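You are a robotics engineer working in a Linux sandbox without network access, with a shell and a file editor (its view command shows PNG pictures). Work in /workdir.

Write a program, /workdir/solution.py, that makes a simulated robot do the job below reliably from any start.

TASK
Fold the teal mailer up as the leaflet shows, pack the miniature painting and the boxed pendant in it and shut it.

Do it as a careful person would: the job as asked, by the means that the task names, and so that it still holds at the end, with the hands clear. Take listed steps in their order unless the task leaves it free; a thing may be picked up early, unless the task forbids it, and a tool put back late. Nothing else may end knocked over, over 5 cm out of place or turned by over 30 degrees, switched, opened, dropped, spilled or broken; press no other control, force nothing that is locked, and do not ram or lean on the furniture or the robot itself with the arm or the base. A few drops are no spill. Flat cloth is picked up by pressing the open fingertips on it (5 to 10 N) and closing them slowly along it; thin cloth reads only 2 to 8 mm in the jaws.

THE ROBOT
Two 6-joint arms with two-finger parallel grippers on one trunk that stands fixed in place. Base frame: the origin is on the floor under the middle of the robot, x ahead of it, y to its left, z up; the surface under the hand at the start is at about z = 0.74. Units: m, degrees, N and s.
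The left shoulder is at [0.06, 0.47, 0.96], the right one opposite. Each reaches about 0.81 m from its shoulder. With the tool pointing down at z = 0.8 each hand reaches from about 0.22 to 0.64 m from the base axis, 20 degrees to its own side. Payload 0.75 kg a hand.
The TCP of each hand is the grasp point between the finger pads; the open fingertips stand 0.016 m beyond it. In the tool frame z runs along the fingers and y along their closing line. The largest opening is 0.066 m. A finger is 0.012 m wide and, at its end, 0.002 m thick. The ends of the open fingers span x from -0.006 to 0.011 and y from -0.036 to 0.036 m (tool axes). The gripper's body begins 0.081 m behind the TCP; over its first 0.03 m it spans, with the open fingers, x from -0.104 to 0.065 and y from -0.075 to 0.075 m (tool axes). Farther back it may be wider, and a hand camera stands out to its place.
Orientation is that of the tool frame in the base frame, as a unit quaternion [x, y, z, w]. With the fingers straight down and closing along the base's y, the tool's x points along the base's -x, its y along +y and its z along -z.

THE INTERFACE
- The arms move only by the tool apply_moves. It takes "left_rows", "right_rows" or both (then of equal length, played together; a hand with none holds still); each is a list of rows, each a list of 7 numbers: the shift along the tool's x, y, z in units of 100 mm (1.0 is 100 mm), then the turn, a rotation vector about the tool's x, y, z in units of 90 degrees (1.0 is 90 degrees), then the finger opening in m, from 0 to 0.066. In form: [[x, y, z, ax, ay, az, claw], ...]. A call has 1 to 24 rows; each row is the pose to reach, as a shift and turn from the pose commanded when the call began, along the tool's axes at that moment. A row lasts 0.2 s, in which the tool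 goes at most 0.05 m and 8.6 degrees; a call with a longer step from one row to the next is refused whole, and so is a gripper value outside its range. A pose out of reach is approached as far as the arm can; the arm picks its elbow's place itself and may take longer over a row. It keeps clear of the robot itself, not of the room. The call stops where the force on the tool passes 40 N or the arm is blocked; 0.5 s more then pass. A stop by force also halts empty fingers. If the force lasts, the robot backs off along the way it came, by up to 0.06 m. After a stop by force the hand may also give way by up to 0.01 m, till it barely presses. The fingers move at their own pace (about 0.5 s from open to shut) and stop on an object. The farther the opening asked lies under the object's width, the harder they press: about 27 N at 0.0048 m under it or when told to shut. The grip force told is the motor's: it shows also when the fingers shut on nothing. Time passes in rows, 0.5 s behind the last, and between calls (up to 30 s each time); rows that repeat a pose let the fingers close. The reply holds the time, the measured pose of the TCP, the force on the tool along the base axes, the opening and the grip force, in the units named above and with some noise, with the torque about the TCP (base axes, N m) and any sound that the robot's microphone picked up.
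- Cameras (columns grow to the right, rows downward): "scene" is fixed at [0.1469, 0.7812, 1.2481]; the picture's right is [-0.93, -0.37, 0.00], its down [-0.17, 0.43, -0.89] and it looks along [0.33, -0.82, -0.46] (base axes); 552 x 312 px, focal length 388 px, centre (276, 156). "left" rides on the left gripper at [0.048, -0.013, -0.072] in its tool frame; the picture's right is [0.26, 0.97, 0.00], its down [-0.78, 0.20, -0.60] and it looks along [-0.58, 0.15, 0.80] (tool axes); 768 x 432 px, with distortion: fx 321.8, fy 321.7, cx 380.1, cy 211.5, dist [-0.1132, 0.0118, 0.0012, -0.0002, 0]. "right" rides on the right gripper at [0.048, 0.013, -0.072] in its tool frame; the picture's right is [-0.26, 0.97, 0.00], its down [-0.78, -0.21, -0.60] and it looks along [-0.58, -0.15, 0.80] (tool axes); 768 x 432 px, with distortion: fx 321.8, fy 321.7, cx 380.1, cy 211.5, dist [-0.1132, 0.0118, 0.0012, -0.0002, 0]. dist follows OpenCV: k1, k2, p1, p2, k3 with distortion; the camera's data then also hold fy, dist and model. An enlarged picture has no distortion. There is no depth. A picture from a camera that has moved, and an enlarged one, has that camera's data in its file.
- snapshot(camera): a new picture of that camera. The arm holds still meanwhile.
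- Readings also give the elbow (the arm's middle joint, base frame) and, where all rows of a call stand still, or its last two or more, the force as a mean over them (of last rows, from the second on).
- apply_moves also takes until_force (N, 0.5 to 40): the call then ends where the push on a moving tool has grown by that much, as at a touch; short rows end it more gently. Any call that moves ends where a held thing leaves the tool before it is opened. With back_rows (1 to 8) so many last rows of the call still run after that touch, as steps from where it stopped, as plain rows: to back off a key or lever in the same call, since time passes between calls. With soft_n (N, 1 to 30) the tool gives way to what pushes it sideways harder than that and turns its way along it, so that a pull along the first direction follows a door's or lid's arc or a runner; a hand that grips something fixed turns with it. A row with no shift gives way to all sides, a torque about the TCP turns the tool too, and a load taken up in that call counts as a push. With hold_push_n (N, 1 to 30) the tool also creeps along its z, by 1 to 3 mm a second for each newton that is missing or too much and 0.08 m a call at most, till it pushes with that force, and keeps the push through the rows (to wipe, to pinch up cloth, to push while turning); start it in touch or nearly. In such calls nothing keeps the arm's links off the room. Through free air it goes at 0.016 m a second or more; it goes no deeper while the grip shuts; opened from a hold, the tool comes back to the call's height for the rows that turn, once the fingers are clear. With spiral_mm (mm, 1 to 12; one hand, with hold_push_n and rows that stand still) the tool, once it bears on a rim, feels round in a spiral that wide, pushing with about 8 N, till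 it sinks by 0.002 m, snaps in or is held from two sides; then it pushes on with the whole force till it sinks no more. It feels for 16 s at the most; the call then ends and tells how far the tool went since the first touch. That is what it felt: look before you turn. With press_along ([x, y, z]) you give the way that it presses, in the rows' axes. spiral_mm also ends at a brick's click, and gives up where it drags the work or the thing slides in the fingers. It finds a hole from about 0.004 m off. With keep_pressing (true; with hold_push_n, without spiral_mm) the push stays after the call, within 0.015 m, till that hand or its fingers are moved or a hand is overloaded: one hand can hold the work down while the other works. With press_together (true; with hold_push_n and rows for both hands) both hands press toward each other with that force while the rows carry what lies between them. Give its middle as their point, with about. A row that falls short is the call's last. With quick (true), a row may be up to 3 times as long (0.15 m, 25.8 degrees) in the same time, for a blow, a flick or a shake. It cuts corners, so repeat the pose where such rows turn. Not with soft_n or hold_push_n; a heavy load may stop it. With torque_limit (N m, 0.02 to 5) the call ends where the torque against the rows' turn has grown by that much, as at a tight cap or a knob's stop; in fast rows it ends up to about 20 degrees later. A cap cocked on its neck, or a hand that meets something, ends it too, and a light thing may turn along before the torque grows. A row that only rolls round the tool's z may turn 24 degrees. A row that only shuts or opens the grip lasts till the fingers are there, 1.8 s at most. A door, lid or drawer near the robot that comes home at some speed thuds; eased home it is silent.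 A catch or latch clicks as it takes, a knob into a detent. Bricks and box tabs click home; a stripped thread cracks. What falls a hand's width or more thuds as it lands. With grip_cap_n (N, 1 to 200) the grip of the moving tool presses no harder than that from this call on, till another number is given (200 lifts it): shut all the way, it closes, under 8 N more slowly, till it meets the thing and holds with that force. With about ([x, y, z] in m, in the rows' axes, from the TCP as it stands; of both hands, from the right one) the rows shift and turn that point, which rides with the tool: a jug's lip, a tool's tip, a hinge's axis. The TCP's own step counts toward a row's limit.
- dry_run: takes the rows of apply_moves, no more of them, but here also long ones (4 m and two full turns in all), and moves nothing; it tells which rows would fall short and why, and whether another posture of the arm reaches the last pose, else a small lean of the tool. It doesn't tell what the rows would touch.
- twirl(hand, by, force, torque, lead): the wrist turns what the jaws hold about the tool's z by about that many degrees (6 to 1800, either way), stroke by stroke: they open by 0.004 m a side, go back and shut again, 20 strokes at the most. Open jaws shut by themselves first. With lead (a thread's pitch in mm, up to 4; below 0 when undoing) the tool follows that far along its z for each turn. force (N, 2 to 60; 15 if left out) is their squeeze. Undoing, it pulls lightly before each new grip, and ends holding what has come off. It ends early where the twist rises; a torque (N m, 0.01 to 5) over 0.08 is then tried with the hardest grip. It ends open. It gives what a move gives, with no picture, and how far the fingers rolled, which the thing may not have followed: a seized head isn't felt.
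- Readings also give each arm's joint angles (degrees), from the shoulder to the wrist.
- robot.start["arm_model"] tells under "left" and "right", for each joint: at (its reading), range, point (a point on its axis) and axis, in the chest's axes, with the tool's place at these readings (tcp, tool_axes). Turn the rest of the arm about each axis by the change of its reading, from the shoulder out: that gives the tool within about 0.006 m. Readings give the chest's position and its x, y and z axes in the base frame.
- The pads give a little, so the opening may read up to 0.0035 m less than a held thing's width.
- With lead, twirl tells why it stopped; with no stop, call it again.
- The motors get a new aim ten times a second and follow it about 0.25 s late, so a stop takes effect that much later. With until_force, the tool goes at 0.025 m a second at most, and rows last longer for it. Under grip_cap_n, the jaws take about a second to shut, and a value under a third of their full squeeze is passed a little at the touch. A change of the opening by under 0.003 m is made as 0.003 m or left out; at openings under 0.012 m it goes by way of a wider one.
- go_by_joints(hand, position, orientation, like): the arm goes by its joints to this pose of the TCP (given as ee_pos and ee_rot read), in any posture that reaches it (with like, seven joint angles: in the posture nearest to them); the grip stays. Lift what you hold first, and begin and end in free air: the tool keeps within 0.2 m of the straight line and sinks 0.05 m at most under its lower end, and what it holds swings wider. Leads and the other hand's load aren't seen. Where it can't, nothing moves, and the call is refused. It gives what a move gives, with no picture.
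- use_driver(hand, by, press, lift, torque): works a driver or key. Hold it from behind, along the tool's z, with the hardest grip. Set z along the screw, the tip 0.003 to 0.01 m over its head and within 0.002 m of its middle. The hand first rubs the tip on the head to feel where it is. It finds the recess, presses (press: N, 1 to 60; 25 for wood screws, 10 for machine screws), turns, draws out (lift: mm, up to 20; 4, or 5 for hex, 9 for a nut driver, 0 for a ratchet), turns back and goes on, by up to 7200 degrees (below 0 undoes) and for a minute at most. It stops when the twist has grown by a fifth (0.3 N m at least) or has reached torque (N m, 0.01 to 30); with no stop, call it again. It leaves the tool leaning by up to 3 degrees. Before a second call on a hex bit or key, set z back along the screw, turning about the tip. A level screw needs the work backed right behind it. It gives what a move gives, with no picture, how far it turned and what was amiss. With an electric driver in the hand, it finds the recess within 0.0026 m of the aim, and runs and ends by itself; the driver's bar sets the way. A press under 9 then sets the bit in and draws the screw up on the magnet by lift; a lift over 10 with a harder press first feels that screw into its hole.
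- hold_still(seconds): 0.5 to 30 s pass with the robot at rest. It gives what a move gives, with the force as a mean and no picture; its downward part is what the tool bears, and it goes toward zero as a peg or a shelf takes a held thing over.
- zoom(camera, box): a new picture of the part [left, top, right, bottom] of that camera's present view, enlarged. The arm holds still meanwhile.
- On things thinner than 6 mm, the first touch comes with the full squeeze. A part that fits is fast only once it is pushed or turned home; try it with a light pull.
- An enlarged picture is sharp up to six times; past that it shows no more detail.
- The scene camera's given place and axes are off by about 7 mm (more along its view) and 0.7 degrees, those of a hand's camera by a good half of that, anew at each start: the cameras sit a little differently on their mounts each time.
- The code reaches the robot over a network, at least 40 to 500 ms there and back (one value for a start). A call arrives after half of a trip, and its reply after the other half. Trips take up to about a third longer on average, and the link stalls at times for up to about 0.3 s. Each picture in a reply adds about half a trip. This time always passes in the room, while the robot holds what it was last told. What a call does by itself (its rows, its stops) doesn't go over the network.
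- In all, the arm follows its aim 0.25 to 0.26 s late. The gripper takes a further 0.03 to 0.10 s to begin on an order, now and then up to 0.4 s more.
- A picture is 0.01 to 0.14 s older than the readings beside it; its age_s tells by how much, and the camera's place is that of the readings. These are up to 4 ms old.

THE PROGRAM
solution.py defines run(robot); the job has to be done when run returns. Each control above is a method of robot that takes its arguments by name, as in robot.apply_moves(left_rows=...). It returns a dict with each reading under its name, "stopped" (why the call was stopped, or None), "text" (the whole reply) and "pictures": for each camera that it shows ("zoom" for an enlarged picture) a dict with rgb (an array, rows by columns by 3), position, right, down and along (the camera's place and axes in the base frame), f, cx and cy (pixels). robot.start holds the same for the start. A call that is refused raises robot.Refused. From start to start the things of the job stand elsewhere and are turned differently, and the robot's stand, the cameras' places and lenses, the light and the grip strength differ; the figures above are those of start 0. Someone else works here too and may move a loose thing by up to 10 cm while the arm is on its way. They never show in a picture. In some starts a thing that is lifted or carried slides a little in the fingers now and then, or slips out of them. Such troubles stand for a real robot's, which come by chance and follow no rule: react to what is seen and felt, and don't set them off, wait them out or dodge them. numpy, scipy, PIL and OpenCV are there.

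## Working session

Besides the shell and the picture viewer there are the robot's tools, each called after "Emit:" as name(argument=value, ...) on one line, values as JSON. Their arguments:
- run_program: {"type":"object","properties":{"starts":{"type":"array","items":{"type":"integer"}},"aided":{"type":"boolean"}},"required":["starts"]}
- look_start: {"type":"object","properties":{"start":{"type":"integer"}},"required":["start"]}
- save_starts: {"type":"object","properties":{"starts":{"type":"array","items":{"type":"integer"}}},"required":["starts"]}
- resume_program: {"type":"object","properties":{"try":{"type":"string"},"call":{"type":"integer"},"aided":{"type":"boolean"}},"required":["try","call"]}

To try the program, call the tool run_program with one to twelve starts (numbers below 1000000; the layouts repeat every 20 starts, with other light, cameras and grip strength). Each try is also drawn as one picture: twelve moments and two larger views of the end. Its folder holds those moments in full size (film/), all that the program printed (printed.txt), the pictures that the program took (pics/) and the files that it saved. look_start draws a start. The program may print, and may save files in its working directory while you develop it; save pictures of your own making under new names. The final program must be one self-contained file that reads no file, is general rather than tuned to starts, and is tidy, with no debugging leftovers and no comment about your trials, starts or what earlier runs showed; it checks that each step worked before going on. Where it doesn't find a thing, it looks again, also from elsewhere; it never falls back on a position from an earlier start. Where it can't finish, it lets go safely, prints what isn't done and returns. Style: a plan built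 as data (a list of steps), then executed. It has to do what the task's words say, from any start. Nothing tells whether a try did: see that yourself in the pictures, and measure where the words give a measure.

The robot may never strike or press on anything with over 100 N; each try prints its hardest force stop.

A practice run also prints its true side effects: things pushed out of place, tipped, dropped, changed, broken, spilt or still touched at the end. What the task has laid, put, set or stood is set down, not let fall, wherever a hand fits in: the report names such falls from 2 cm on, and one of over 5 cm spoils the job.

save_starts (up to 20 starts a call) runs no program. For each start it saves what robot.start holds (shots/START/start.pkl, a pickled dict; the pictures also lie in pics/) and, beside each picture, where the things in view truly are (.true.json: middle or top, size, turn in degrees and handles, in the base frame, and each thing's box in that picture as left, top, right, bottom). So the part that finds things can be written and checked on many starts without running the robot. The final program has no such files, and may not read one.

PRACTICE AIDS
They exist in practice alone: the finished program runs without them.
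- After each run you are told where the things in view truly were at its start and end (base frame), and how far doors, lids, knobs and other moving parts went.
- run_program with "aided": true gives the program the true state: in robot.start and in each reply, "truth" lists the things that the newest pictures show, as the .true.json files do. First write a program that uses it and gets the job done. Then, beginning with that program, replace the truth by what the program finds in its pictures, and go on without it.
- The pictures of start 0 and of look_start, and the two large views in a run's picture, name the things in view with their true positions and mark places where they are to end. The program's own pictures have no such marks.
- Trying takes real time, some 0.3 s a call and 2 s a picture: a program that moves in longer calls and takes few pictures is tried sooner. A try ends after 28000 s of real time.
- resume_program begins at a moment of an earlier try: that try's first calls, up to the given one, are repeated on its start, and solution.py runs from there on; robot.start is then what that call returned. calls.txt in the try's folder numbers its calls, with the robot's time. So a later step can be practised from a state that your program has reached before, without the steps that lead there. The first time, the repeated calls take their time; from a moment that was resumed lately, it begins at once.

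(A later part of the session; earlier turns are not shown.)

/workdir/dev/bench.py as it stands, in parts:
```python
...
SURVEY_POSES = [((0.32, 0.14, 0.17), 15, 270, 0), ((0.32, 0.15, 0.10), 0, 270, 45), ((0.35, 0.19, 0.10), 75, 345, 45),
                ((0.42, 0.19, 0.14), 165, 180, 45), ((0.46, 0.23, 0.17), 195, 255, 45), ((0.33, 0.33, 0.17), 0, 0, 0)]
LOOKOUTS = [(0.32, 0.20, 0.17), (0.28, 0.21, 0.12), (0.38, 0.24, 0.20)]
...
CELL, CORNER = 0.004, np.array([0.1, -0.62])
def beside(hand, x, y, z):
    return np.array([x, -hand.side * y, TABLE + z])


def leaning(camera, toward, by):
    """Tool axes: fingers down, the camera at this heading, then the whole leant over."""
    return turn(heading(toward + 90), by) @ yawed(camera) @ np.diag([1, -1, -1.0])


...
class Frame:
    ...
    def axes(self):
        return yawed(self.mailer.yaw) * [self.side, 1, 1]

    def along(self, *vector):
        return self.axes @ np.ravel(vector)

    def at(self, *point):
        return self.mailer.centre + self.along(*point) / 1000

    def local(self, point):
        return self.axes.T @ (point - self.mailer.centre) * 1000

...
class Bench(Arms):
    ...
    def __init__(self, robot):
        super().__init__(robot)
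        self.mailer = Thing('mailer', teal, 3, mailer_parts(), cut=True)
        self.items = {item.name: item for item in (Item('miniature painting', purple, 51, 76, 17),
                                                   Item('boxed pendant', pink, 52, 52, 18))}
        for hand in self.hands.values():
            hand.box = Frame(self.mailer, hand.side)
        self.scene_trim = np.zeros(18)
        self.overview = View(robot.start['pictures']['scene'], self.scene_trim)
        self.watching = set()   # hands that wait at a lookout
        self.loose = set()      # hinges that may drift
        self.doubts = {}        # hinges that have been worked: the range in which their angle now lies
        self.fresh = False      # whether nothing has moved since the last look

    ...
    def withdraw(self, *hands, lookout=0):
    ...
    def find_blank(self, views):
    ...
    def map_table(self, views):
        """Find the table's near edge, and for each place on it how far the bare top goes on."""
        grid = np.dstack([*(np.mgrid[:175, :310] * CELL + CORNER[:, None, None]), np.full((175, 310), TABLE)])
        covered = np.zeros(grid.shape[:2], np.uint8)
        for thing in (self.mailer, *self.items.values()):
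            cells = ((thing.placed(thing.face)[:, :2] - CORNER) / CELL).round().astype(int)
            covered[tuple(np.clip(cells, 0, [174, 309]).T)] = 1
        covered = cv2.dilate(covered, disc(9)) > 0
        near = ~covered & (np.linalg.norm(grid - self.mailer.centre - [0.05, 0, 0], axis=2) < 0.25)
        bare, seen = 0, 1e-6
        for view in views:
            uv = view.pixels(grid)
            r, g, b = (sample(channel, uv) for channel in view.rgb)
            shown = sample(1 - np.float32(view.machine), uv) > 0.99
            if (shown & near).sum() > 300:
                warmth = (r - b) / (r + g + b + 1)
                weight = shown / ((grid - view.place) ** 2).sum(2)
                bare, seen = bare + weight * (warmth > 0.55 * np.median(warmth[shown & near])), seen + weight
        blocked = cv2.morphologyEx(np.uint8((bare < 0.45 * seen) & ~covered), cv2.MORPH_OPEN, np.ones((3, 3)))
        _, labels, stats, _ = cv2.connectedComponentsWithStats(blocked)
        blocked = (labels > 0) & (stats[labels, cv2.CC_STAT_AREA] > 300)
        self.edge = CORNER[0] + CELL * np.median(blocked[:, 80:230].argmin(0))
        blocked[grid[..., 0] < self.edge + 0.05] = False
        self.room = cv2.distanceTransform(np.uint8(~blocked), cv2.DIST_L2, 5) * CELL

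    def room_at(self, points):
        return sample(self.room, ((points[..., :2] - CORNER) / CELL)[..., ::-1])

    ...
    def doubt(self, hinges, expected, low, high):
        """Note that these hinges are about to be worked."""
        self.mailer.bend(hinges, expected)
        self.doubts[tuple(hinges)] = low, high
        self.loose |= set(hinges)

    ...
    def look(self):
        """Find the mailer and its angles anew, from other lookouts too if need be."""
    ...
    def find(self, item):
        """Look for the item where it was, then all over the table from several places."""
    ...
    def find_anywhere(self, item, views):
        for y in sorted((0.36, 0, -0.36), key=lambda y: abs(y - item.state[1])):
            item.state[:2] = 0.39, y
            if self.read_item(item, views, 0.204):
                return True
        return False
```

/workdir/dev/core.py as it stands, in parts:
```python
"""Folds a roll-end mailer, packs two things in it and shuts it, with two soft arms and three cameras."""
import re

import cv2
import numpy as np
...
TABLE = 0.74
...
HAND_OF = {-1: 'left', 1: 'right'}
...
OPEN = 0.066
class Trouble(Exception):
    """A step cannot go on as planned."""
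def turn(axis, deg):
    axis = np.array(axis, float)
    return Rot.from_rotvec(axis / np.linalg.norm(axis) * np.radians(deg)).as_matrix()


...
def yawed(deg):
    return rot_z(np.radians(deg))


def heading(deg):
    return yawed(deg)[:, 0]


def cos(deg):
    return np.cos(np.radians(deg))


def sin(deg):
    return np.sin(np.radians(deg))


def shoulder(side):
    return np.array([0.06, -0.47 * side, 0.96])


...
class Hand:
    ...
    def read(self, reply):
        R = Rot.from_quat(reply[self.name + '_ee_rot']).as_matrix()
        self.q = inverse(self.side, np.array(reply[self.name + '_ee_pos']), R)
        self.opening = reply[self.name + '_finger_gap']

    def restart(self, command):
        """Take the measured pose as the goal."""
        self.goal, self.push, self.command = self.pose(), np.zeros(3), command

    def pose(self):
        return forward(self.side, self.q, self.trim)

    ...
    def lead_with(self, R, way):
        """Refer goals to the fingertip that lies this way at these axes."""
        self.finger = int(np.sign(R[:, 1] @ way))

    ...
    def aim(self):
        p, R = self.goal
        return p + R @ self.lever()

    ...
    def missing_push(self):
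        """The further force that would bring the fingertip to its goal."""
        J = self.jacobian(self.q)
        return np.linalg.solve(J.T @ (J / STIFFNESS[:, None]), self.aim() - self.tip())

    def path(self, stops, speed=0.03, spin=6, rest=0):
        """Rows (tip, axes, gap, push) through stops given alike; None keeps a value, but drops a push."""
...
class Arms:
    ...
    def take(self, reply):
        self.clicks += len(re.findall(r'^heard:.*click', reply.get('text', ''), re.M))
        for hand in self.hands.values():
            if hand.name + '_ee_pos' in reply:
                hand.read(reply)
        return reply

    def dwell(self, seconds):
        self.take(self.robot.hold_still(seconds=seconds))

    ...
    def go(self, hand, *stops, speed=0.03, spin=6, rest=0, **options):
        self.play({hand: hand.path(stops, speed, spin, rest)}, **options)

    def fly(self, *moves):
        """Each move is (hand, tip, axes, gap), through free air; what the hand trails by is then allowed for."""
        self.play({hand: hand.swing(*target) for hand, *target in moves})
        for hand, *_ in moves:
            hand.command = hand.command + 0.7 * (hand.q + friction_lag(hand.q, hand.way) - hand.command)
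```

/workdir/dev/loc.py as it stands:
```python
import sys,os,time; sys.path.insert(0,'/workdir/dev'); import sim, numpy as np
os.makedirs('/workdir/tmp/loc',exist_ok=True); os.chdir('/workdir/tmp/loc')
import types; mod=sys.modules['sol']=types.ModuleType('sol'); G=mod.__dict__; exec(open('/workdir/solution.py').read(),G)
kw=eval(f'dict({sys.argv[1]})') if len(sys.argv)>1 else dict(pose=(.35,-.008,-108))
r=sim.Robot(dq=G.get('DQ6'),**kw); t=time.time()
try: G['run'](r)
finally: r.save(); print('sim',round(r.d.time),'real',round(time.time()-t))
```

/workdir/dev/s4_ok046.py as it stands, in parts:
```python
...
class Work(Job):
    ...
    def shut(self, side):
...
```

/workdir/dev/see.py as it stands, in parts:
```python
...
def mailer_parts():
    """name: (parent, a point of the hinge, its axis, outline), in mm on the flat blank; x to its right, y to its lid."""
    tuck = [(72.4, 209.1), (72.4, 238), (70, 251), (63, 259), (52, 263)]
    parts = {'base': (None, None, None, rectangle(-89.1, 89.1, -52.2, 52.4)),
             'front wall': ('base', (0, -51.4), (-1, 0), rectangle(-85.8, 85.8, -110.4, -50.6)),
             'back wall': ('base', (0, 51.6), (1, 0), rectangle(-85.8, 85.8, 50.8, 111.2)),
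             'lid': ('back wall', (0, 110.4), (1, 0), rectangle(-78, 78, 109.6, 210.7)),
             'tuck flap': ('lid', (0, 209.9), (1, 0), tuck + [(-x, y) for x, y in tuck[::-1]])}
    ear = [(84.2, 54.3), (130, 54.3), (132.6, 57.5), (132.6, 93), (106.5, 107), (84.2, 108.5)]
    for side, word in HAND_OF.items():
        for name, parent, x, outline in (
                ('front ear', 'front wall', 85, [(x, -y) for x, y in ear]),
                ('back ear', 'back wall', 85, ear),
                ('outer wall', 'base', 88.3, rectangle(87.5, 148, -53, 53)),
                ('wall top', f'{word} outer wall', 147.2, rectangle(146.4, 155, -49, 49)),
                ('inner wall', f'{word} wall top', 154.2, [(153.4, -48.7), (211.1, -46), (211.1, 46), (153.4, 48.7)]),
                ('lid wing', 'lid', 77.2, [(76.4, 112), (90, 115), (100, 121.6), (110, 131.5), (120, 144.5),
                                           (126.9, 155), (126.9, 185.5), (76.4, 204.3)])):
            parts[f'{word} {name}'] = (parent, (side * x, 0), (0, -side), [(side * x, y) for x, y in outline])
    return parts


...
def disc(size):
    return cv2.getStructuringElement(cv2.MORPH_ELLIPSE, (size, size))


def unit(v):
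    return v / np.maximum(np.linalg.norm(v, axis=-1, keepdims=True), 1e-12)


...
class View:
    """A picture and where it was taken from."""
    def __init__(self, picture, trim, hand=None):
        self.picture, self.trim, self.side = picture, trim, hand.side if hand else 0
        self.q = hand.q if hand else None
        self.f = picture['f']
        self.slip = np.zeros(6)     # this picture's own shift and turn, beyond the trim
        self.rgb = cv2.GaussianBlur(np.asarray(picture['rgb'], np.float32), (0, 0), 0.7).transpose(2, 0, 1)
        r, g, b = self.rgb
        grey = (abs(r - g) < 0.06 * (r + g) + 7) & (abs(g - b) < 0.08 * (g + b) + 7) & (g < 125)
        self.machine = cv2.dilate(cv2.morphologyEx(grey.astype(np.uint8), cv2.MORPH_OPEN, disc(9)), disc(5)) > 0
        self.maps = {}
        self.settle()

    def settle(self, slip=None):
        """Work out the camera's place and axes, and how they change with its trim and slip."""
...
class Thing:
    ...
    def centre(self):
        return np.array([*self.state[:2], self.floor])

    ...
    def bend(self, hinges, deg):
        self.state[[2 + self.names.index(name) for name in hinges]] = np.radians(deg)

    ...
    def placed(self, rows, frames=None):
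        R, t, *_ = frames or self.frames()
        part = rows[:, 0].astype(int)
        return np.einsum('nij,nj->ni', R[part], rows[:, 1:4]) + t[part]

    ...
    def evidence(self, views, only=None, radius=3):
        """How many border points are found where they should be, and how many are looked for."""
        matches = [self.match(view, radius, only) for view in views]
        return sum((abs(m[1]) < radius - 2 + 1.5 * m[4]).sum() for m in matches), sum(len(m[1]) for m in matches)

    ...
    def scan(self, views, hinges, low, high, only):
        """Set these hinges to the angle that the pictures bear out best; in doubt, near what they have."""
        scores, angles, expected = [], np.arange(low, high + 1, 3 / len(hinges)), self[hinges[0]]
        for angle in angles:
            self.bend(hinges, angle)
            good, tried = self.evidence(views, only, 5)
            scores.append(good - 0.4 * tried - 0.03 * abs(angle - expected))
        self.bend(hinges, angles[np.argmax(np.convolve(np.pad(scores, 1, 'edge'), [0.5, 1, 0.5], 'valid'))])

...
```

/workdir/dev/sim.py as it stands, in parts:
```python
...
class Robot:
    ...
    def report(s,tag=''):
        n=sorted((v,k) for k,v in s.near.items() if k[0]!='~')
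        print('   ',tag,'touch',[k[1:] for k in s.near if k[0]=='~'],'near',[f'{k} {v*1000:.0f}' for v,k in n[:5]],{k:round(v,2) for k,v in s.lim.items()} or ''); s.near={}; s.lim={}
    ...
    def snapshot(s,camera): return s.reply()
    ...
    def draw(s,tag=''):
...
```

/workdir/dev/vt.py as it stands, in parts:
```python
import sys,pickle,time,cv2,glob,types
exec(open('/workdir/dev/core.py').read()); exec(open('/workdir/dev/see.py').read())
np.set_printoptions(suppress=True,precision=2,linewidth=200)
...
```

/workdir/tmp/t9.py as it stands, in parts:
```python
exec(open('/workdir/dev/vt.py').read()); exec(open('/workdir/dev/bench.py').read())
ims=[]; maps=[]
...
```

```bash
cd /workdir && python3 - <<'E'
s=open('dev/see.py').read()
s=s.replace("""        grey = (abs(r - g) < 0.06 * (r + g) + 7) & (abs(g - b) < 0.08 * (g + b) + 7) & (g < 125)
""","""        grey = ((abs(r - g) < 0.06 * (r + g) + 7) & (abs(g - b) < 0.08 * (g + b) + 7) & (r - b < 0.07 * (r + b) + 4)
                & (g < 125))
""")
open('dev/see.py','w').write(s)
s=open('dev/bench.py').read()
s=s.replace(""", ((0.33, 0.33, 0.17), 0, 0, 0)]""","]")
s=s.replace("""            cells = ((thing.placed(thing.face)[:, :2] - CORNER) / CELL).round().astype(int)
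            covered[tuple(np.clip(cells, 0, [174, 309]).T)] = 1
        covered = cv2.dilate(covered, disc(9)) > 0
""","""            for part in range(len(thing.names)):
                cells = (thing.placed(thing.rims[thing.rims[:, 0] == part])[:, 1::-1] - CORNER[::-1]) / CELL
                cv2.fillConvexPoly(covered, cv2.convexHull(np.int32(cells.round())), 1)
        covered = covered > 0
""")
s=s.replace("""        blocked = cv2.morphologyEx(np.uint8((bare < 0.45 * seen) & ~covered), cv2.MORPH_OPEN, np.ones((3, 3)))
""","""        blocked = cv2.morphologyEx(np.uint8((bare < 0.45 * seen) & ~covered), cv2.MORPH_OPEN, np.ones((4, 4)))
""").replace("np.ones((4, 4))","np.ones((5, 5))")
open('dev/bench.py','w').write(s)
E
cat > dev/job.py <<'E'


X, Y, Z = np.eye(3)
FRONT_HINGE, BACK_HINGE = ((0, -51.4, 1.5), -X), ((0, 51.6, 1.5), X)
SIDE_HINGE, INNER_HINGE = ((88.3, 0, 1.5), -Y), ((149, 0, 1.5), -Y)
# Ways to pin the mailer with one hand: its lean, its opening, and its way down to the spot, which is the last point.
HOLDS = {'front': ((49, 36, 175), 0.0, [(100, 0, 110), (6, 22, 60), (6, 22, 12), (6, 22, 3)]),
         'middle': ((-40, 4, 56), 0.0, [(120, -10, 120), (2, -4, 80), (2, -4, 12), (2, -4, 3)]),
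         'wall': ((12, 39, 137), 0.0, [(160, -15, 120), (122, -12, 50), (122, -12, 12), (122, -12, 3)]),
         'inside': ((-35, 10, 89), 0.0, [(190, -15, 130), (56, -14, 90), (46, -10, 12), (46, -10, 3)]),
         'box': ((270, 17, 90), 0.05, [(130, -40, 150), (9, -24, 90), (9, -3, 12), (9, 0, 3)])}
DRAG_SPOTS = [(118, 0), (118, 35), (118, -35), (103, 76), (103, -76), (55, 150)]
# Where the wrists (of the hand that lifts the lid, and of the other) and the lowest parts of the hands get to
# while the front and back wall are raised.
LEAD_WRISTS = [(154, 187, 216), (89, 118, 178), (170, -70, 290)]
OTHER_WRISTS = [(-13, -13, 215), (-32, -60, 250), (-100, -15, 240)]
LOW_PARTS = [(-7, -160), (-62, -160)]


def swung(hinge, point, deg):
    origin, axis = hinge
    return origin + turn(axis, deg) @ (np.array(point, float) - origin)


def posed(points, poses):
    """These points (mm, mailer frame) at each pose (x, y, yaw) of the mailer."""
    c, s = np.cos(poses[..., 2:]), np.sin(poses[..., 2:])
    x, y, z = np.divide([(*p, 0)[:3] for p in points], 1000).T
    return np.stack([poses[..., :1] + c * x - s * y, poses[..., 1:2] + s * x + c * y, TABLE + z + 0 * c], -1)


def up(deg):
    """Along a flap that is tipped this far from upright toward the front."""
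    return np.array([0, -sin(deg), cos(deg)])


def side_hinges(hand):
    return [f'{hand.name} {part}' for part in ('outer wall', 'wall top', 'inner wall')]


class Job(Bench):
    """The steps of the job, and the tests that tell whether each is done."""

    def __init__(self, robot):
        super().__init__(robot)
        self.outline = np.unique(self.mailer.rims[::6, 1:3] * 1000, axis=0)
        self.surveyed, self.lead = False, 1
        self.holder = self.holding = None
        self.places, self.parking, self.slots, self.clicked = {}, {}, {}, set()

    # Getting ready

    def survey(self):
        hands = list(self.hands.values())
        for trim in (self.scene_trim, *(hand.trim for hand in hands)):
            trim[:] = 0
        for hand in hands:
            hand.restart(hand.command)
        self.overview = View(self.take(self.robot.snapshot(camera='scene'))['pictures']['scene'], self.scene_trim)
        first = [self.overview, *map(self.hand_view, hands)]
        if not self.find_blank(first):
            raise Trouble('the flat mailer cannot be found')
        shift = np.clip(0.6 * (self.mailer.centre - [0.35, 0, TABLE]), [0, -0.05, 0], [0.04, 0.05, 0])
        views = []
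        for tip, camera, toward, by in SURVEY_POSES:
            self.fly(*[(hand, beside(hand, *tip) + shift, leaning(hand.side * camera + 180, hand.side * toward, by), OPEN)
                       for hand in hands])
            views += map(self.hand_view, hands)
        views.append(self.scene_view(self.mailer, 0.04))
        if not self.calibrate(views):
            raise Trouble('the pictures of the mailer do not agree')
        for hand in hands:
            hand.restart(hand.command)
        for view in first:
            view.settle(0)
        self.withdraw(*hands)
        for item in self.items.values():
            if not self.find_anywhere(item, first + views[:2]):
                self.find(item)
        self.map_table(first + views)
        self.choose_places()
        self.surveyed = True

    def choose_places(self):
        """Where the mailer is to lie while its walls are raised and afterwards, clear of all else and within reach."""
        home = np.array([max(0.355, self.edge + 0.06), 0, -np.pi / 2])
        poses = home + np.mgrid[-0.05:0.021:0.005, -0.1:0.101:0.01, -0.5:0.51:0.05].reshape(3, -1).T
        scores = {}
        for lead in (1, -1):
            reach = [np.linalg.norm(posed(np.multiply(wrists, [lead, 1, 1]), poses) - shoulder(side), axis=2).max(1)
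                     for side, wrists in ((lead, LEAD_WRISTS), (-lead, OTHER_WRISTS))]
            margins = [0.585 - np.maximum(*reach), self.room_at(posed(self.outline, poses)).min(1) - 0.012,
                       posed(np.multiply(LOW_PARTS, [lead, 1]), poses)[..., 0].min(1) - 0.165,
                       poses[:, 0] - self.edge - 0.05]
            scores[lead] = np.min(margins, 0).clip(None, 0.006) - 0.02 * np.linalg.norm((poses - home) * [1, 1, 0.2], axis=1)
        self.lead = max(scores, key=lambda lead: scores[lead].max())
        self.places = {'flat': poses[scores[self.lead].argmax()], 'home': home}
        for item, slot in zip(sorted(self.items.values(), key=lambda item: item.state[1]), (31, -31)):
            self.slots[item] = slot

    def route(self, place):
        """Poses on the mailer's way there, bowed toward the robot as far as other things call for."""
        start, t = self.mailer.state[:3], np.linspace(0, 1, 13)[:, None]
        routes = np.array([start + (self.places[place] - start) * t - np.sin(np.pi * t) * [bow, 0, 0]
                           for bow in np.arange(0, 0.061, 0.01)])
        room = self.room_at(posed(self.outline, routes)).min(2)[:, 1:-1].clip(0, 0.018)
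        return routes[(room.sum(1) * (place == 'flat')).round(3).argmax()]

    def clearance(self, points, item):
        """How far the item, at these places, keeps from where the mailer and the fingers still have to go."""
        walls_up = self.mailer['back wall'] > 45
        poses = self.route('home') if walls_up else np.r_[self.route('flat'), [self.places['home']]]
        swept = posed([p for p in self.outline if p[1] < 110 or not walls_up], poses).reshape(-1, 3)
        fingers = posed([(x, y) for x in (-262, -230, 230, 262) for y in (-30, 0)], self.places['home'])
        return np.linalg.norm(points[:, None, :2] - np.r_[swept, fingers][:, :2], axis=2).min(1) - item.radius

    def is_clear(self, name):
        item = self.items[name]
        self.look()
        self.find(item)
        return self.clearance(item.centre[None], item)[0] > 0.006

    def parking_place(self, item):
        side = np.sign(item.state[1])
        spots = np.mgrid[0.34:0.46:0.01, 0.26:0.48:0.01, TABLE:1].reshape(3, -1).T * [1, side, 1]
        margins = [self.clearance(spots, item) - 0.012, self.room_at(spots) - item.radius, spots[:, 0] - self.edge - 0.055]
        return spots[(np.min(margins, 0).clip(None, 0.008) - 0.02 * np.linalg.norm(spots - [0.38, 0, TABLE], axis=1)).argmax()]

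    def move_aside(self, name):
        item = self.items[name]
        hand = self.hands[-1 if item.state[1] > 0 else 1]
        place, R = self.parking_place(item), leaning(180, 0, 0)
        self.pick(hand, item, R)
        self.go(hand, (hand.aim() + 0.012 * Z,), speed=0.006)
        self.fly((hand, place + 0.018 * Z, R))
        self.set_down(hand, place)
        self.go(hand, (place + 0.08 * Z,), speed=0.02)
        self.withdraw(hand)

    def pick(self, hand, item, R):
        """Grip the item with the tool leant as in R, and turned as little from R as will do."""
        def grip():
            turned = np.degrees(item.state[2] - np.arctan2(R[1, 1], R[0, 1]))
            return yawed((turned + item.symmetry / 2) % item.symmetry - item.symmetry / 2) @ R

        hand.finger = 0
        self.fly((hand, item.centre + 0.11 * Z, grip(), OPEN))
        for _ in range(4):
            before = item.centre
            if not self.read_item(item, [self.hand_view(hand), self.scene_view(item, 0.1)], 0.12):
                raise Trouble(f'the {item.name} is not under the hand')
            near = np.linalg.norm(item.centre - before) < 0.008
            if near and hand.aim()[2] < item.floor + 0.05:
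                break
            self.fly((hand, item.centre + (0.04 if near else 0.11) * Z, grip()))
        else:
            raise Trouble(f'the {item.name} does not keep still')
        self.go(hand, (item.centre + 0.03 * Z, grip()), (item.centre + 0.006 * Z,), speed=0.008)
        hand.squeeze = 0.02
        self.go(hand, (None, None, item.width), rest=3)
        if not -0.007 < hand.opening - item.width < 0.003:
            raise Trouble(f'the {item.name} is not in the fingers')
        hand.load = item

    def set_down(self, hand, place):
        self.go(hand, (place + 0.005 * Z,), speed=0.004, rest=1)
        item, hand.load, hand.squeeze = hand.load, None, 0.0
        item.state[:3] = *place[:2], np.arctan2(*hand.goal[1][1::-1, 1])
        self.go(hand, (None, None, item.width + 0.008), rest=2)

    def lies_at(self, place):
        self.look()
        off = self.mailer.state[:3] - self.places[place]
        return np.hypot(*off[:2]) < 0.008 and abs(off[2]) < 0.055

    def drag(self, place):
        """Slide the mailer along under a fingertip of each hand."""
        self.release()
        route, walls_up = self.route(place), self.mailer['back wall'] > 45
        route = route[abs(route[:, 2] - route[0, 2]) < 0.62]
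        spots = [(side * x, y) for x, y in DRAG_SPOTS[:1 if walls_up else None] for side in HAND_OF]
        tracks = posed(spots, route).transpose(1, 0, 2) + 0.003 * Z
        margin = {side: np.minimum(tracks[..., 0] - 0.27,
                                   0.57 - np.linalg.norm(tracks + [0, -0.09 * side, 0.2] - shoulder(side), axis=2)).min(1)
                  for side in HAND_OF}
        apart = (tracks[:, None, :, 1] - tracks[None, :, :, 1]).min(2)
        score = np.minimum(np.minimum.outer(margin[-1], margin[1]), apart - 0.14).clip(None, 0.01) + 0.01 * apart
        paths = {}
        for hand, k in zip(self.hands.values(), np.unravel_index(score.argmax(), score.shape)):
            way = unit(np.gradient(tracks[k], axis=0))
            paths[hand] = [(p, yawed(np.degrees(pose[2]) + 90 if walls_up else 0) @ leaning(180, -90 * hand.side, 25), 0.0,
                            5.3 * d - 12 * Z) for p, d, pose in zip(tracks[k], way, route)]
            hand.finger = 0
        for height in (0.06, 0.012):
            self.fly(*[(hand, stops[0][0] + height * Z, *stops[0][1:3]) for hand, stops in paths.items()])
        if self.has_shifted():
            raise Trouble('the mailer has been moved')
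        self.play({hand: hand.path([stops[0][:1], (None, None, None, -12 * Z)], 0.005, rest=1) for hand, stops in paths.items()})
        n = 1 + int(max(np.linalg.norm(stops[1][0] - stops[0][0]) for stops in paths.values()) / 0.012)
        self.play({hand: hand.path(stops[:1], 1) + [row for stop in hand.between(stops, n) for row in [stop]]
                   + [(*stops[-1][:3], -12 * Z)] for hand, stops in paths.items()})
        self.mailer.state[:3] = route[-1]
        self.play({hand: hand.path([(None,), (hand.aim() + 0.07 * Z,)]) for hand in paths})
        self.withdraw(*paths)

    def has_shifted(self):
        before = self.mailer.state[:3].copy()
        self.look()
        return np.linalg.norm((self.mailer.state[:3] - before) * [1, 1, 0.12]) > 0.007

    # Holding and pushing

    def worker(self, side, hold):
        """The hand on this side, once the other one pins the mailer."""
        hand, (lean, gap, way) = self.hands[-side], HOLDS[hold]
        if (self.holder, self.holding) != (hand, hold):
            self.release()
            self.look()
            box, hand.finger = hand.box, 0
            self.fly((hand, box.at(way[0]), box.lean(*lean), gap))
            self.fly((hand, box.at(way[1])))
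            if self.has_shifted():
                self.fly((hand, box.at(way[1]), box.lean(*lean)))
            self.fly((hand, box.at(way[2])))
            self.go(hand, (box.at(way[3]),), speed=0.005)
            self.go(hand, (None, None, None, -22 * Z), rest=1)
            self.holder, self.holding = hand, hold
        self.look()
        if np.linalg.norm(hand.box.local(hand.tip())[:2] - way[3][:2]) > 12:
            raise Trouble('the holding finger is not on its spot')
        return self.hands[side]

    def release(self):
        hand, self.holder = self.holder, None
        if hand:
            self.go(hand, (None,), *[(hand.box.at(point),) for point in HOLDS[self.holding][2][2::-1]])
            self.withdraw(hand)

    def braced(self, hand, *stops, speed):
        """Go through the stops while the holding hand leans against the push."""
        paths, holder = {hand: hand.path(stops, speed)}, self.holder
        if holder:
            paths[holder] = [(holder.aim(), holder.goal[1], holder.gap, np.r_[-0.7 * push[:2], holder.push[2]])
                             for *_, push in paths[hand]]
        self.play(paths)

    def track(self, hand, stops, speed, most):
        """Go through the stops, adding what force was missing at the one before."""
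        extra = np.zeros(3)
        for p, R, gap, push in stops:
            self.braced(hand, (p, R, gap, push + extra), speed=speed)
            extra = np.clip(extra + 0.65 * hand.missing_push(), -most, most)
            if np.linalg.norm(hand.tip() - hand.aim()) > 0.016:
                raise Trouble(f'the {hand.name} hand is held up')

    def catch(self, hand, edge, outward, R, push):
        """Set an open finger down beside a flap's edge and press it against the edge."""
        box, out, edge = hand.box, 7 * heading(outward), np.array([*edge, 0.0])
        hand.lead_with(R, box.along(out))
        self.fly((hand, box.at(edge + out + 40 * Z), R, OPEN))
        self.fly((hand, box.at(edge + out + 6 * Z)))
        self.go(hand, (box.at(edge + out - Z), None, None, -3 * Z), speed=0.003)
        self.braced(hand, (box.at(edge - Z), None, None, box.along(push) * min(1, 5 / np.linalg.norm(push)) - 3 * Z),
                    (None, None, None, box.along(push) - 4 * Z), speed=0.03)

    def is_bent(self, name, least):
        self.look()
        return self.mailer[name] >= least

    def is_lifted(self, name, x, y, least):
        self.look()
        return self.mailer.point(name, x, y)[2] >= TABLE + least / 1000

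    # The front and back wall

    def crease_front_wall(self):
        hand = self.worker(-self.lead, 'front')
        box, edge, way = hand.box, (32, -110.3, -1), heading(100)
        self.fly((hand, box.at(120, -80, 110), box.tool(270, 4, 0, -1), OPEN))
        self.doubt(['front wall'], 7, 0, 30)
        self.catch(hand, edge[:2], 270, box.tool(270, 4, 0, -1), 13 * way)
        for angle, force in ((8, 13), (16, 13), (22, 12.7), (28, 11.8)):
            self.braced(hand, (box.at(swung(FRONT_HINGE, edge, angle)), None, None, box.along(way) * force), speed=0.004)
        self.braced(hand, (box.at(swung(FRONT_HINGE, edge, 20)),), (box.at(32, -120, 12),), speed=0.005)
        self.go(hand, (box.at(32, -120, 50),))
        self.withdraw(hand)

    def fold_front_wall(self):
        hand = self.worker(-self.lead, 'front')
        box, start = hand.box, min(self.mailer['front wall'], 55)
        overlap = min(swung(FRONT_HINGE, (32, -110.3, 0), start)[2] - 3, 7)

        def stop(angle):
            point = (swung(FRONT_HINGE, (32, -110.3, 0), angle) - overlap * Z if angle < 90 else
                     swung(FRONT_HINGE, (32, overlap - 108.4, 0), angle))
            force = 2 if angle == start else np.interp(angle, [45, 60, 90, 150], [6, 5, 4.5, 2])
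            return (box.at(point), box.tool(270, np.interp(angle, [60, 90], [4, 0]), np.interp(angle, [45, 100], [0, 20]), -1),
                    np.interp(angle, [80, 110], [OPEN, 0.03]), box.along(force * Y))

        p, R, *_ = stop(start)
        hand.lead_with(R, box.along(-Y))
        self.fly((hand, box.at(120, -80, 110), R, OPEN))
        self.fly((hand, p + box.along(0, -0.009, 0.04)))
        self.fly((hand, p + box.along(0, -0.009, 0.006)))
        self.go(hand, (p + box.along(0, -0.008, 0),), speed=0.005)
        self.doubt(['front wall'], 83, 0, 105)
        for angle in np.arange(start, 58, 10):
            self.braced(hand, stop(angle), speed=0.005)
        self.track(hand, map(stop, (*range(65, 140, 10), 141, 144)), 0.006, 10)
        self.dwell(6)
        self.braced(hand, *[stop(angle)[:3] for angle in (130, 110, 90, 75)], speed=0.01)
        self.go(hand, (hand.aim() + box.along(0, -0.01, 0.05),))
        self.withdraw(hand)

    def behind_lid(self, box, angle, force=0, overlap=15):
        """The stop at which a finger behind the lid wing's edge holds back wall and lid at this angle."""
        point = (swung(BACK_HINGE, (97, 196.8, 0), angle) - overlap * Z if angle < 90 else
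                 swung(BACK_HINGE, (97, 196.8 - overlap, 0), angle))
        R = box.tool(np.interp(angle, [10, 70], [70, 90]), np.interp(angle, [0, 25, 50, 90], [6, 10, 10, 0]),
                     np.interp(angle, [20, 90], [-12, -25]), 1)
        return box.at(point), R, OPEN, box.along(heading(np.interp(angle, [20, 70], [248, 262]))) * force

    def reach_behind_lid(self, hand, angle):
        box = hand.box
        p, R, *_ = self.behind_lid(box, angle)
        hand.lead_with(R, box.along(Y))
        self.fly((hand, box.at(200, 60, 130), R, OPEN))
        self.fly((hand, p + box.along(0.05, 0, 0.02)))
        self.fly((hand, p))

    def crease_back_wall(self):
        hand = self.worker(self.lead, 'middle')
        box, edge, way = hand.box, (95, 197.5, -1), heading(248)
        self.fly((hand, box.at(170, 120, 110), box.tool(70, 6, -12, 1), OPEN))
        self.doubt(['back wall'], 3, 0, 24)
        self.loose.add('lid')
        self.catch(hand, edge[:2], 70, box.tool(70, 6, -12, 1), 9 * way)
        for angle, force in ((8, 9), (16, 9), (22, 9), (28, 8), (33, 7)):
            self.braced(hand, (box.at(swung(BACK_HINGE, edge, angle)), None, None, box.along(way) * force), speed=0.006)
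        self.dwell(2)
        self.braced(hand, (box.at(swung(BACK_HINGE, edge, 16)), None, None, box.along(way) * 4), (box.at(100, 208, 28),), speed=0.008)
        self.go(hand, (box.at(130, 205, 70),))
        self.withdraw(hand)

    def lift_back_wall(self):
        hand = self.worker(self.lead, 'middle')
        box, overlap = hand.box, np.clip(1000 * (self.mailer.point('lid', 0, 196.8)[2] - TABLE), 2, 15)
        self.fly((hand, box.at(170, 120, 110), box.tool(70, 6, -12, 1), OPEN))
        self.doubt(['back wall'], 30, 0, 60)
        self.catch(hand, (97, 196.8), 70, box.tool(70, 6, -12, 1), 4 * heading(248))
        for angle in range(15, 80, 10):
            self.braced(hand, self.behind_lid(box, angle, np.interp(angle, [30, 45, 75], [5, 3, 1.5]),
                                              np.interp(angle, [45, 65], [overlap, 15])), speed=0.008)
        self.braced(hand, *[self.behind_lid(box, angle) for angle in (60, 45, 30)], speed=0.015)
        self.go(hand, (hand.aim() + box.along(0.06, 0, 0.03),))
        self.withdraw(hand)

    def fold_back_wall(self):
        hand = self.worker(self.lead, 'wall')
        box, start = hand.box, min(self.mailer['back wall'], 70)
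        self.reach_behind_lid(hand, start - 6)
        self.doubt(['back wall'], 81, 0, 105)
        for angle in (*np.arange(start + 12, 132, 14), 138, 144, 150):
            self.braced(hand, self.behind_lid(box, angle, np.interp(angle, [45, 60, 120, 145], [1, 1.3, 1, 0.5])), speed=0.012)
        self.dwell(6)
        self.braced(hand, *[self.behind_lid(box, angle) for angle in (130, 115, 100, 88, 78)], speed=0.015)
        self.go(hand, (hand.aim() + box.along(0.06, 0, 0.03),))
        self.withdraw(hand)

    def straighten_front_wall(self, side):
        hand = self.worker(side, 'inside')
        box = hand.box
        self.fly((hand, box.at(190, -30, 90), box.lean(-20, 44, -79), 0.0))
        self.fly((hand, box.at(135, -85, 50)))
        self.fly((hand, box.at(76, -82, 28)))
        self.doubt(['front wall'], 84, 60, 96)
        self.go(hand, (box.at(76, -59, 28), None, None, box.along(2 * Y)), speed=0.006, rest=1)
        self.go(hand, (box.at(76, -80, 28),), (box.at(150, -85, 60),), speed=0.015)
        self.withdraw(hand)

    def straighten_back_wall(self, side):
        hand = self.worker(side, 'inside')
        box = hand.box
        self.reach_behind_lid(hand, 62)
        self.doubt(['back wall'], 82, 60, 96)
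        self.go(hand, self.behind_lid(box, 78, 0.3), self.behind_lid(box, 92, 0.5), speed=0.012, rest=1)
        self.go(hand, self.behind_lid(box, 75), (self.behind_lid(box, 75)[0] + box.along(0.06, 0, 0.03),), speed=0.02)
        self.withdraw(hand)

    # The ears and the sides

    def fold_ear(self, side, end):
        hand = self.worker(side, 'inside')
        box, name, wall, front = hand.box, f'{hand.name} {end} ear', f'{end} wall', end == 'front'
        sign, slope, start = -1 if front else 1, self.mailer[wall], np.clip(self.mailer[name] - 10, -10, 60)
        first, last = np.array([(-20, 44, -79), (3, 43, -160)] if front else [(25, 47, -11), (-25, 49, -117)], float)
        upward, inward = np.array([0, sign * cos(slope), sin(slope)]), np.array([0, -sign * sin(slope), cos(slope)])

        def stop(angle, off=0, force=0):
            out = sin(angle) * X - cos(angle) * inward
            off += np.interp(angle, [0, 40, 80, 152], [8, 5, 4, 6] if front else [6, 4, 4, 6])
            point = [85, 51.5 * sign, 1.5] + 15 * upward + 37 * (cos(angle) * X + sin(angle) * inward) + off * out
            return box.at(point), box.lean(*(first + (last - first) * np.clip(angle / 152, 0, 1))), 0.0, -box.along(out) * force

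        p, R, *_ = stop(start, 3)
        self.fly((hand, box.at(200, 0, 110), R, 0.0))
        self.fly((hand, p + box.along(0.045, 0.002 * sign, 0.035)))
        self.fly((hand, p))
        self.doubt([wall], slope - 8, slope - 21, slope + 6)
        self.doubt([name], 92, -15, 120)
        self.go(hand, stop(start + 10, 0, 1), *[stop(angle, 0, 2) for angle in np.arange(start + 25, 80, 15)], speed=0.008)
        self.go(hand, *[stop(angle, 0, 1.8) for angle in (90, 105, 120, 135, 150, 154)], speed=0.008)
        self.dwell(6)
        self.go(hand, *[stop(angle, 2) for angle in (130, 110, 90)], stop(80, 5), (box.at(150, 10 * sign, 70),), speed=0.015)
        self.withdraw(hand)

    def crease_side(self, side):
        hand = self.worker(side, 'inside')
        box, edge, way = hand.box, (211, -26, -1), heading(182)
        self.fly((hand, box.at(215, -20, 100), box.tool(0, 7, -6, -1), OPEN))
        self.doubt(side_hinges(hand)[1:], 8, 0, 24)
        self.catch(hand, edge[:2], 0, box.tool(0, 7, -6, -1), 9 * way)
        for angle in (10, 20, 30, 40, 50):
            push = box.along(way) * np.interp(angle, [25, 50], [9, 5])
            self.braced(hand, (box.at(swung(INNER_HINGE, edge, angle)), None, None, push), speed=0.005)
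        self.braced(hand, (box.at(swung(INNER_HINGE, edge, 30)), None, None, box.along(way)), (box.at(222, -26, 25),),
                    (box.at(235, -26, 60),), speed=0.01)
        self.withdraw(hand)

    def roll_side(self, side):
        """Raise the outer wall, roll the inner wall over the ears and pinch it home."""
        hand = self.hands[side]
        box, (outer, top, inner) = hand.box, side_hinges(hand)
        raised, rolled = self.mailer[outer], self.mailer[top] + self.mailer[inner]
        self.clicked.discard(side)

        def tool(lean):
            return box.tool(0, lean, np.interp(lean, [5, 30], [-23, -3]), -1)

        def stop(angle, radius, lean, force, gap=None):
            out, over = np.array([cos(angle), 0, sin(angle)]), np.clip(angle - 30, angle / 3, 90)
            point = swung(((88.3, -4, 60.4), -Y), (88.3, -4, 67.4), over) + radius * np.cross(out, Y) + 2.5 * out
            return box.at(point), tool(lean), gap or min(OPEN, (90.5 - point[0]) / cos(lean) / 1000), -box.along(out) * force

        if raised < 80 or rolled < 160:
            self.worker(side, 'inside')
        self.doubt([outer], 90, 0, 99)
        self.doubt([top, inner], 89, 0, 93)
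        if raised >= 80 and rolled >= 160:
            self.release()
            self.fly((hand, box.at(85, -25, 90), tool(0), 0.04))
            self.go(hand, (box.at(85, -8, 45),), (box.at(85, -4, 14),), speed=0.015)
        else:
            if rolled < 70:
                self.scoop_side(hand)
                first = [(35, 12, 36, 5, 0.012), (50, 10, 33, 8, 0.018), (70, 10, 28, 9, 0.024), (90, 11, 24, 9), (105, 13, 21, 8)]
            else:
                hand.lead_with(tool(35), box.along(X))
                self.fly((hand, box.at(190, -4, 70), tool(35), OPEN))
                self.go(hand, (box.at(150, -4, 30),), (box.at(120, -4, 34),), (box.at(91, -4, 36), None, None, box.along(-2 * X)), speed=0.008)
                hand.finger, first = -hand.finger, []
            for row in (*first, (118, 17, 18, 6), (133, 30, 12, 3.5)):
                self.braced(hand, stop(*row), speed=0.006)
            self.release()
            for row in ((145, 42, 6, 2), (152, 50, 1, 1)):
                self.go(hand, stop(*row), speed=0.006)
        self.seat_side(hand, tool(0))

    def scoop_side(self, hand):
        box = hand.box
        hand.lead_with(box.tool(0, 0, -5, -1), box.along(-X))
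        self.fly((hand, box.at(240, -4, 60), box.tool(0, 36, -5, -1), 0.0))
        self.fly((hand, box.at(230, -4, 16)))
        self.fly((hand, box.at(224, -4, 6)))
        self.braced(hand, (box.at(207, -4, 6), None, None, box.along(-X)), speed=0.005)
        for angle, radius, lean in ((10, 116, 38), (20, 113, 42), (40, 110, 45), (60, 104, 45), (75, 92, 42), (88, 80, 38)):
            self.braced(hand, (box.at(swung(SIDE_HINGE, (88.3 + radius, -4, -1), angle)), box.tool(0, lean, -5, -1), 0.0,
                               box.along(-2, 0, 0.6)), speed=0.01)

    def seat_side(self, hand, R):
        """Pinch the double wall shut and slide the grip down, which draws the tab into its slot."""
        box, clicks = hand.box, self.clicks
        hand.lead_with(R, box.along(X))
        for height in (11, 10, 9, 9, 9, 9):
            self.go(hand, (box.at(90, -4, height), R, 0.0), rest=3)
            if hand.opening < 0.012:
                break
            self.go(hand, (None, None, hand.opening + 0.004), rest=1)
        else:
            raise Trouble(f'the {hand.name} inner wall is jammed')
        lower = np.maximum(hand.tip() - 0.006 * Z, [-1, -1, TABLE + 0.008])
        self.go(hand, (lower, None, None, -10 * Z), speed=0.002, rest=3, grip_cap_n=9)
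        hand.finger, hand.gap, hand.goal = 0, 0.009, (hand.pose()[0], R)
        self.go(hand, (None, None, 0.02), (None, None, 0.04), rest=1, grip_cap_n=200)
        self.go(hand, (box.at(86, -8, 45),), (box.at(88, -25, 85),), speed=0.015)
        if self.clicks > clicks:
            self.clicked.add(hand.side)
        self.withdraw(hand)

    def is_locked(self, side):
        self.look()
        outer, top, inner = side_hinges(self.hands[side])
        if side not in self.clicked or self.mailer[outer] < 80 or self.mailer[top] + self.mailer[inner] < 160:
            return False
        fixed = [outer, top, inner, *(f'{HAND_OF[side]} {end} ear' for end in ('front', 'back'))]
        self.mailer.bend(fixed, [90, 92, 87, 89, 89])
        self.loose -= set(fixed)
        return True

    # The contents and the lid

    def fold_wing(self, side):
        """Sweep the wing round with one finger, then pinch it against the lid, so that it stays square."""
        hand = self.worker(side, 'box')
        box, name = hand.box, f'{hand.name} lid wing'
        lid, R = box.local(self.mailer.point('lid', 0, 162))[1] - 1.5, box.tool(90, 0, -72, 1)

        def stop(angle):
            out = np.array([sin(angle), cos(angle), 0])
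            give = np.interp(angle, [0, 15, 20, 60, 90, 120], [4, -4.5, -4.5, -0.8, 0, 2])
            point = np.array([77.2 + 44 * cos(angle), lid + give - 44 * sin(angle), 112]) + 1.5 * out
            gap = min(OPEN, (lid + np.interp(angle, [90, 120], [25, 4]) - point[1]) / 1000)
            return box.at(point), R, gap, -3 * box.along(out * [1, angle < 90, 1])

        angles = [angle for angle in (0, 15, 35, 55, 75, 95, 115, 135) if angle > min(self.mailer[name], 80) - 25]
        first = box.at(119, lid + 14, 112) if angles[0] == 0 else stop(angles[0])[0]
        hand.lead_with(R, box.along(-Y))
        self.fly((hand, first + box.along(0.05, 0, 0.013), R, OPEN))
        self.fly((hand, first))
        self.doubt([name], 94, 0, 120)
        for angle in angles:
            self.braced(hand, stop(angle), speed=0.008)
        self.go(hand, (box.at(24, lid - 21.3, 112), None, 0.0233), speed=0.008)
        self.go(hand, (box.at(26, lid - 6, 112), None, 0.007), speed=0.005, rest=6)
        self.go(hand, (box.at(26, lid - 26, 112), None, 0.04), (box.at(28, lid - 40, 112), None, OPEN), speed=0.006)
        self.go(hand, (box.at(58, lid - 57, 112),), speed=0.006)
        self.go(hand, (box.at(140, lid - 57, 125),))
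        self.withdraw(hand)

    def is_packed(self, name):
        item = self.items[name]
        self.release()
        self.look()
        self.find(item)
        return item.floor > TABLE and abs(self.hands[1].box.local(item.centre)[0] - self.slots[item]) < 14

    def pack(self, name):
        item, box = self.items[name], self.hands[1].box
        hand, x = self.hands[1 if box.local(item.centre)[0] > 0 else -1], self.slots[item]
        R = box.lean(270, 19, 90)
        self.pick(hand, item, R)
        self.go(hand, (hand.aim() + 0.085 * Z,), speed=0.015)
        self.fly((hand, box.at(125 * hand.side, -60, 95), R))
        self.look()
        self.fly((hand, box.at(x, -30, 90), box.lean(270, 19, 90)))
        self.fly((hand, box.at(x, -6, 76)))
        self.go(hand, (box.at(x, -5, 50),), (box.at(x, -1, 20),), speed=0.012)
        self.set_down(hand, box.at(x, -1, 3))
        self.go(hand, (box.at(x, -3, 35),), (box.at(x, -25, 95),), (box.at(100 * hand.side, -50, 140),), speed=0.02)
        self.withdraw(hand)

    def lid_hand(self):
        """The hand nearer the lid, and where the lid's hinge and the lid are."""
        hand = self.hands[-1 if self.mailer.point('lid', 0, 110)[1] > 0.01 else 1]
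        wall = self.mailer['back wall']
        return hand, np.array([0, 51.6 + 58.8 * cos(wall), 1.5 + 58.8 * sin(wall)]), wall + self.mailer['lid'] - 90

    def bend_tuck_flap(self):
        hand, hinge, lid = self.lid_hand()
        box, start = hand.box, max(0, self.mailer['tuck flap'])

        def stop(angle, radius=22, gap=0.003, down=0):
            tilt = lid + min(5, angle / 3)
            R = box.axes @ turn(X, angle + tilt) @ box.axes.T @ box.tool(90, 0, -22, -1)
            return box.at(hinge + 99.5 * up(tilt) + radius * up(angle + tilt) + (0.4 * radius - 3.8) * X), R, gap, -down * Z

        self.fly((hand, box.at(150, 20, 240), stop(start)[1], 0.03))
        self.fly((hand, *stop(start, 70, 0.03)[:3]))
        self.fly((hand, *stop(start, 22, 0.03)[:3]))
        self.doubt(['lid'], self.mailer['lid'], -9, 15)
        self.doubt(['tuck flap'], 47, 0, 90)
        hand.squeeze = 0.004
        self.go(hand, stop(start), rest=3)
        for last in (30, 60, 87):
            if last > start:
                self.go(hand, *[stop(angle, down=4) for angle in (last - 20, last - 10, last) if angle > start])
        self.dwell(3)
        self.go(hand, *[stop(angle, down=2) for angle in (77, 67, 57)], stop(47))
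        hand.squeeze = 0.0
        self.go(hand, stop(47, 22, 0.02), rest=1)
        self.go(hand, stop(47, 75, 0.02))
        self.go(hand, (hand.aim() + box.along(0.1, 0, 0.02),))
        self.withdraw(hand)

    def shut_lid(self):
        """Wedge lid and tuck flap between the open fingers, lower the flap in behind the front wall, press the lid home."""
        hand, hinge, start = self.lid_hand()
        box, hinge, tuck = hand.box, hinge + 2 * X, self.mailer['tuck flap']

        def wedge(lid, flap, lean, slack=0, force=5, radius=44):
            arm = radius * up(lid + flap) + 1.5 * up(lid + flap - 90)
            gap = (1.5 - arm @ up(lid - 90)) / cos(lid - lean) + slack
            return (box.at(hinge + 99.5 * up(lid) + arm), box.tool(90, -lean, -15, -1), min(OPEN, gap / 1000),
                    box.along(0, np.interp(lid, [5, 19], [0.15, -0.05]), -1) * force)

        def on_top(lid, lean, force):
            return (box.at(hinge + reach * up(lid) + 1.5 * up(lid - 90)), box.tool(90, -lean, -15, -1), OPEN,
                    -box.along(up(lid - 90)) * force)

        def lean_for(lid):
            return np.interp(lid, [5, 16, 54, 60], [0, 6, 25, 27])

        p, R, *_ = wedge(start, tuck, lean_for(start))
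        hand.lead_with(R, box.along(-Y))
        self.fly((hand, p + box.along(0.13, 0, 0.05), R, OPEN))
        self.fly((hand, p + box.along(0.01, 0, 0.05)))
        self.fly((hand, p + 0.008 * Z))
        self.doubt(['lid'], 91, -6, 96)
        self.doubt(['tuck flap'], 88, 20, 116)
        bending = [(start + more, flap, lean_for(start + more), slack, force) for more, flap, slack, force in
                   ((2, 60, 30, 1.5), (3, 80, 15, 4), (5, 98, 4, 5), (8, 108, 0, 5)) if flap > tuck]
        self.track(hand, [wedge(*row) for row in bending], 0.008, 4)
        lowering = [(lid, flap, lean_for(lid), 0, 5, radius) for lid, flap, radius in
                    ((16, 107, 44), (25, 106, 44), (35, 106, 44), (45, 107, 44), (54, 108, 43), (60, 108, 42), (68, 108, 39))
                    if lid > min(start + 8, 60)]
        self.track(hand, [wedge(*row) for row in lowering], 0.008, 4)
        hand.finger *= -1
        reach = (box.local(hand.aim()) - hinge) @ up(68)
        self.track(hand, [on_top(70, 20, 3)], 0.005, 4)
        self.track(hand, [on_top(77, 8, 4), on_top(85, 4, 5), on_top(90, 2, 6)], 0.005, 4)
        self.go(hand, on_top(91, 2, 10))
        self.dwell(5)
        self.go(hand, (None,), (hand.aim() + 0.08 * Z,), speed=0.01)
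        self.withdraw(hand)

    def is_shut(self):
        self.look()
        return self.mailer['back wall'] + self.mailer['lid'] > 174 and self.mailer['tuck flap'] > 70

    # Running the plan

    def recover(self):
        """Let go of everything, setting down what is carried, and take the hands to their lookouts."""
        for hand in sorted(set(self.hands.values()) - self.watching, key=lambda hand: hand is self.holder):
            item, hand.finger = hand.load, 0
            hand.gap = item.width if item else max(hand.opening, 0)
            hand.restart(hand.command)
            if item:
                place = self.parking_place(item)
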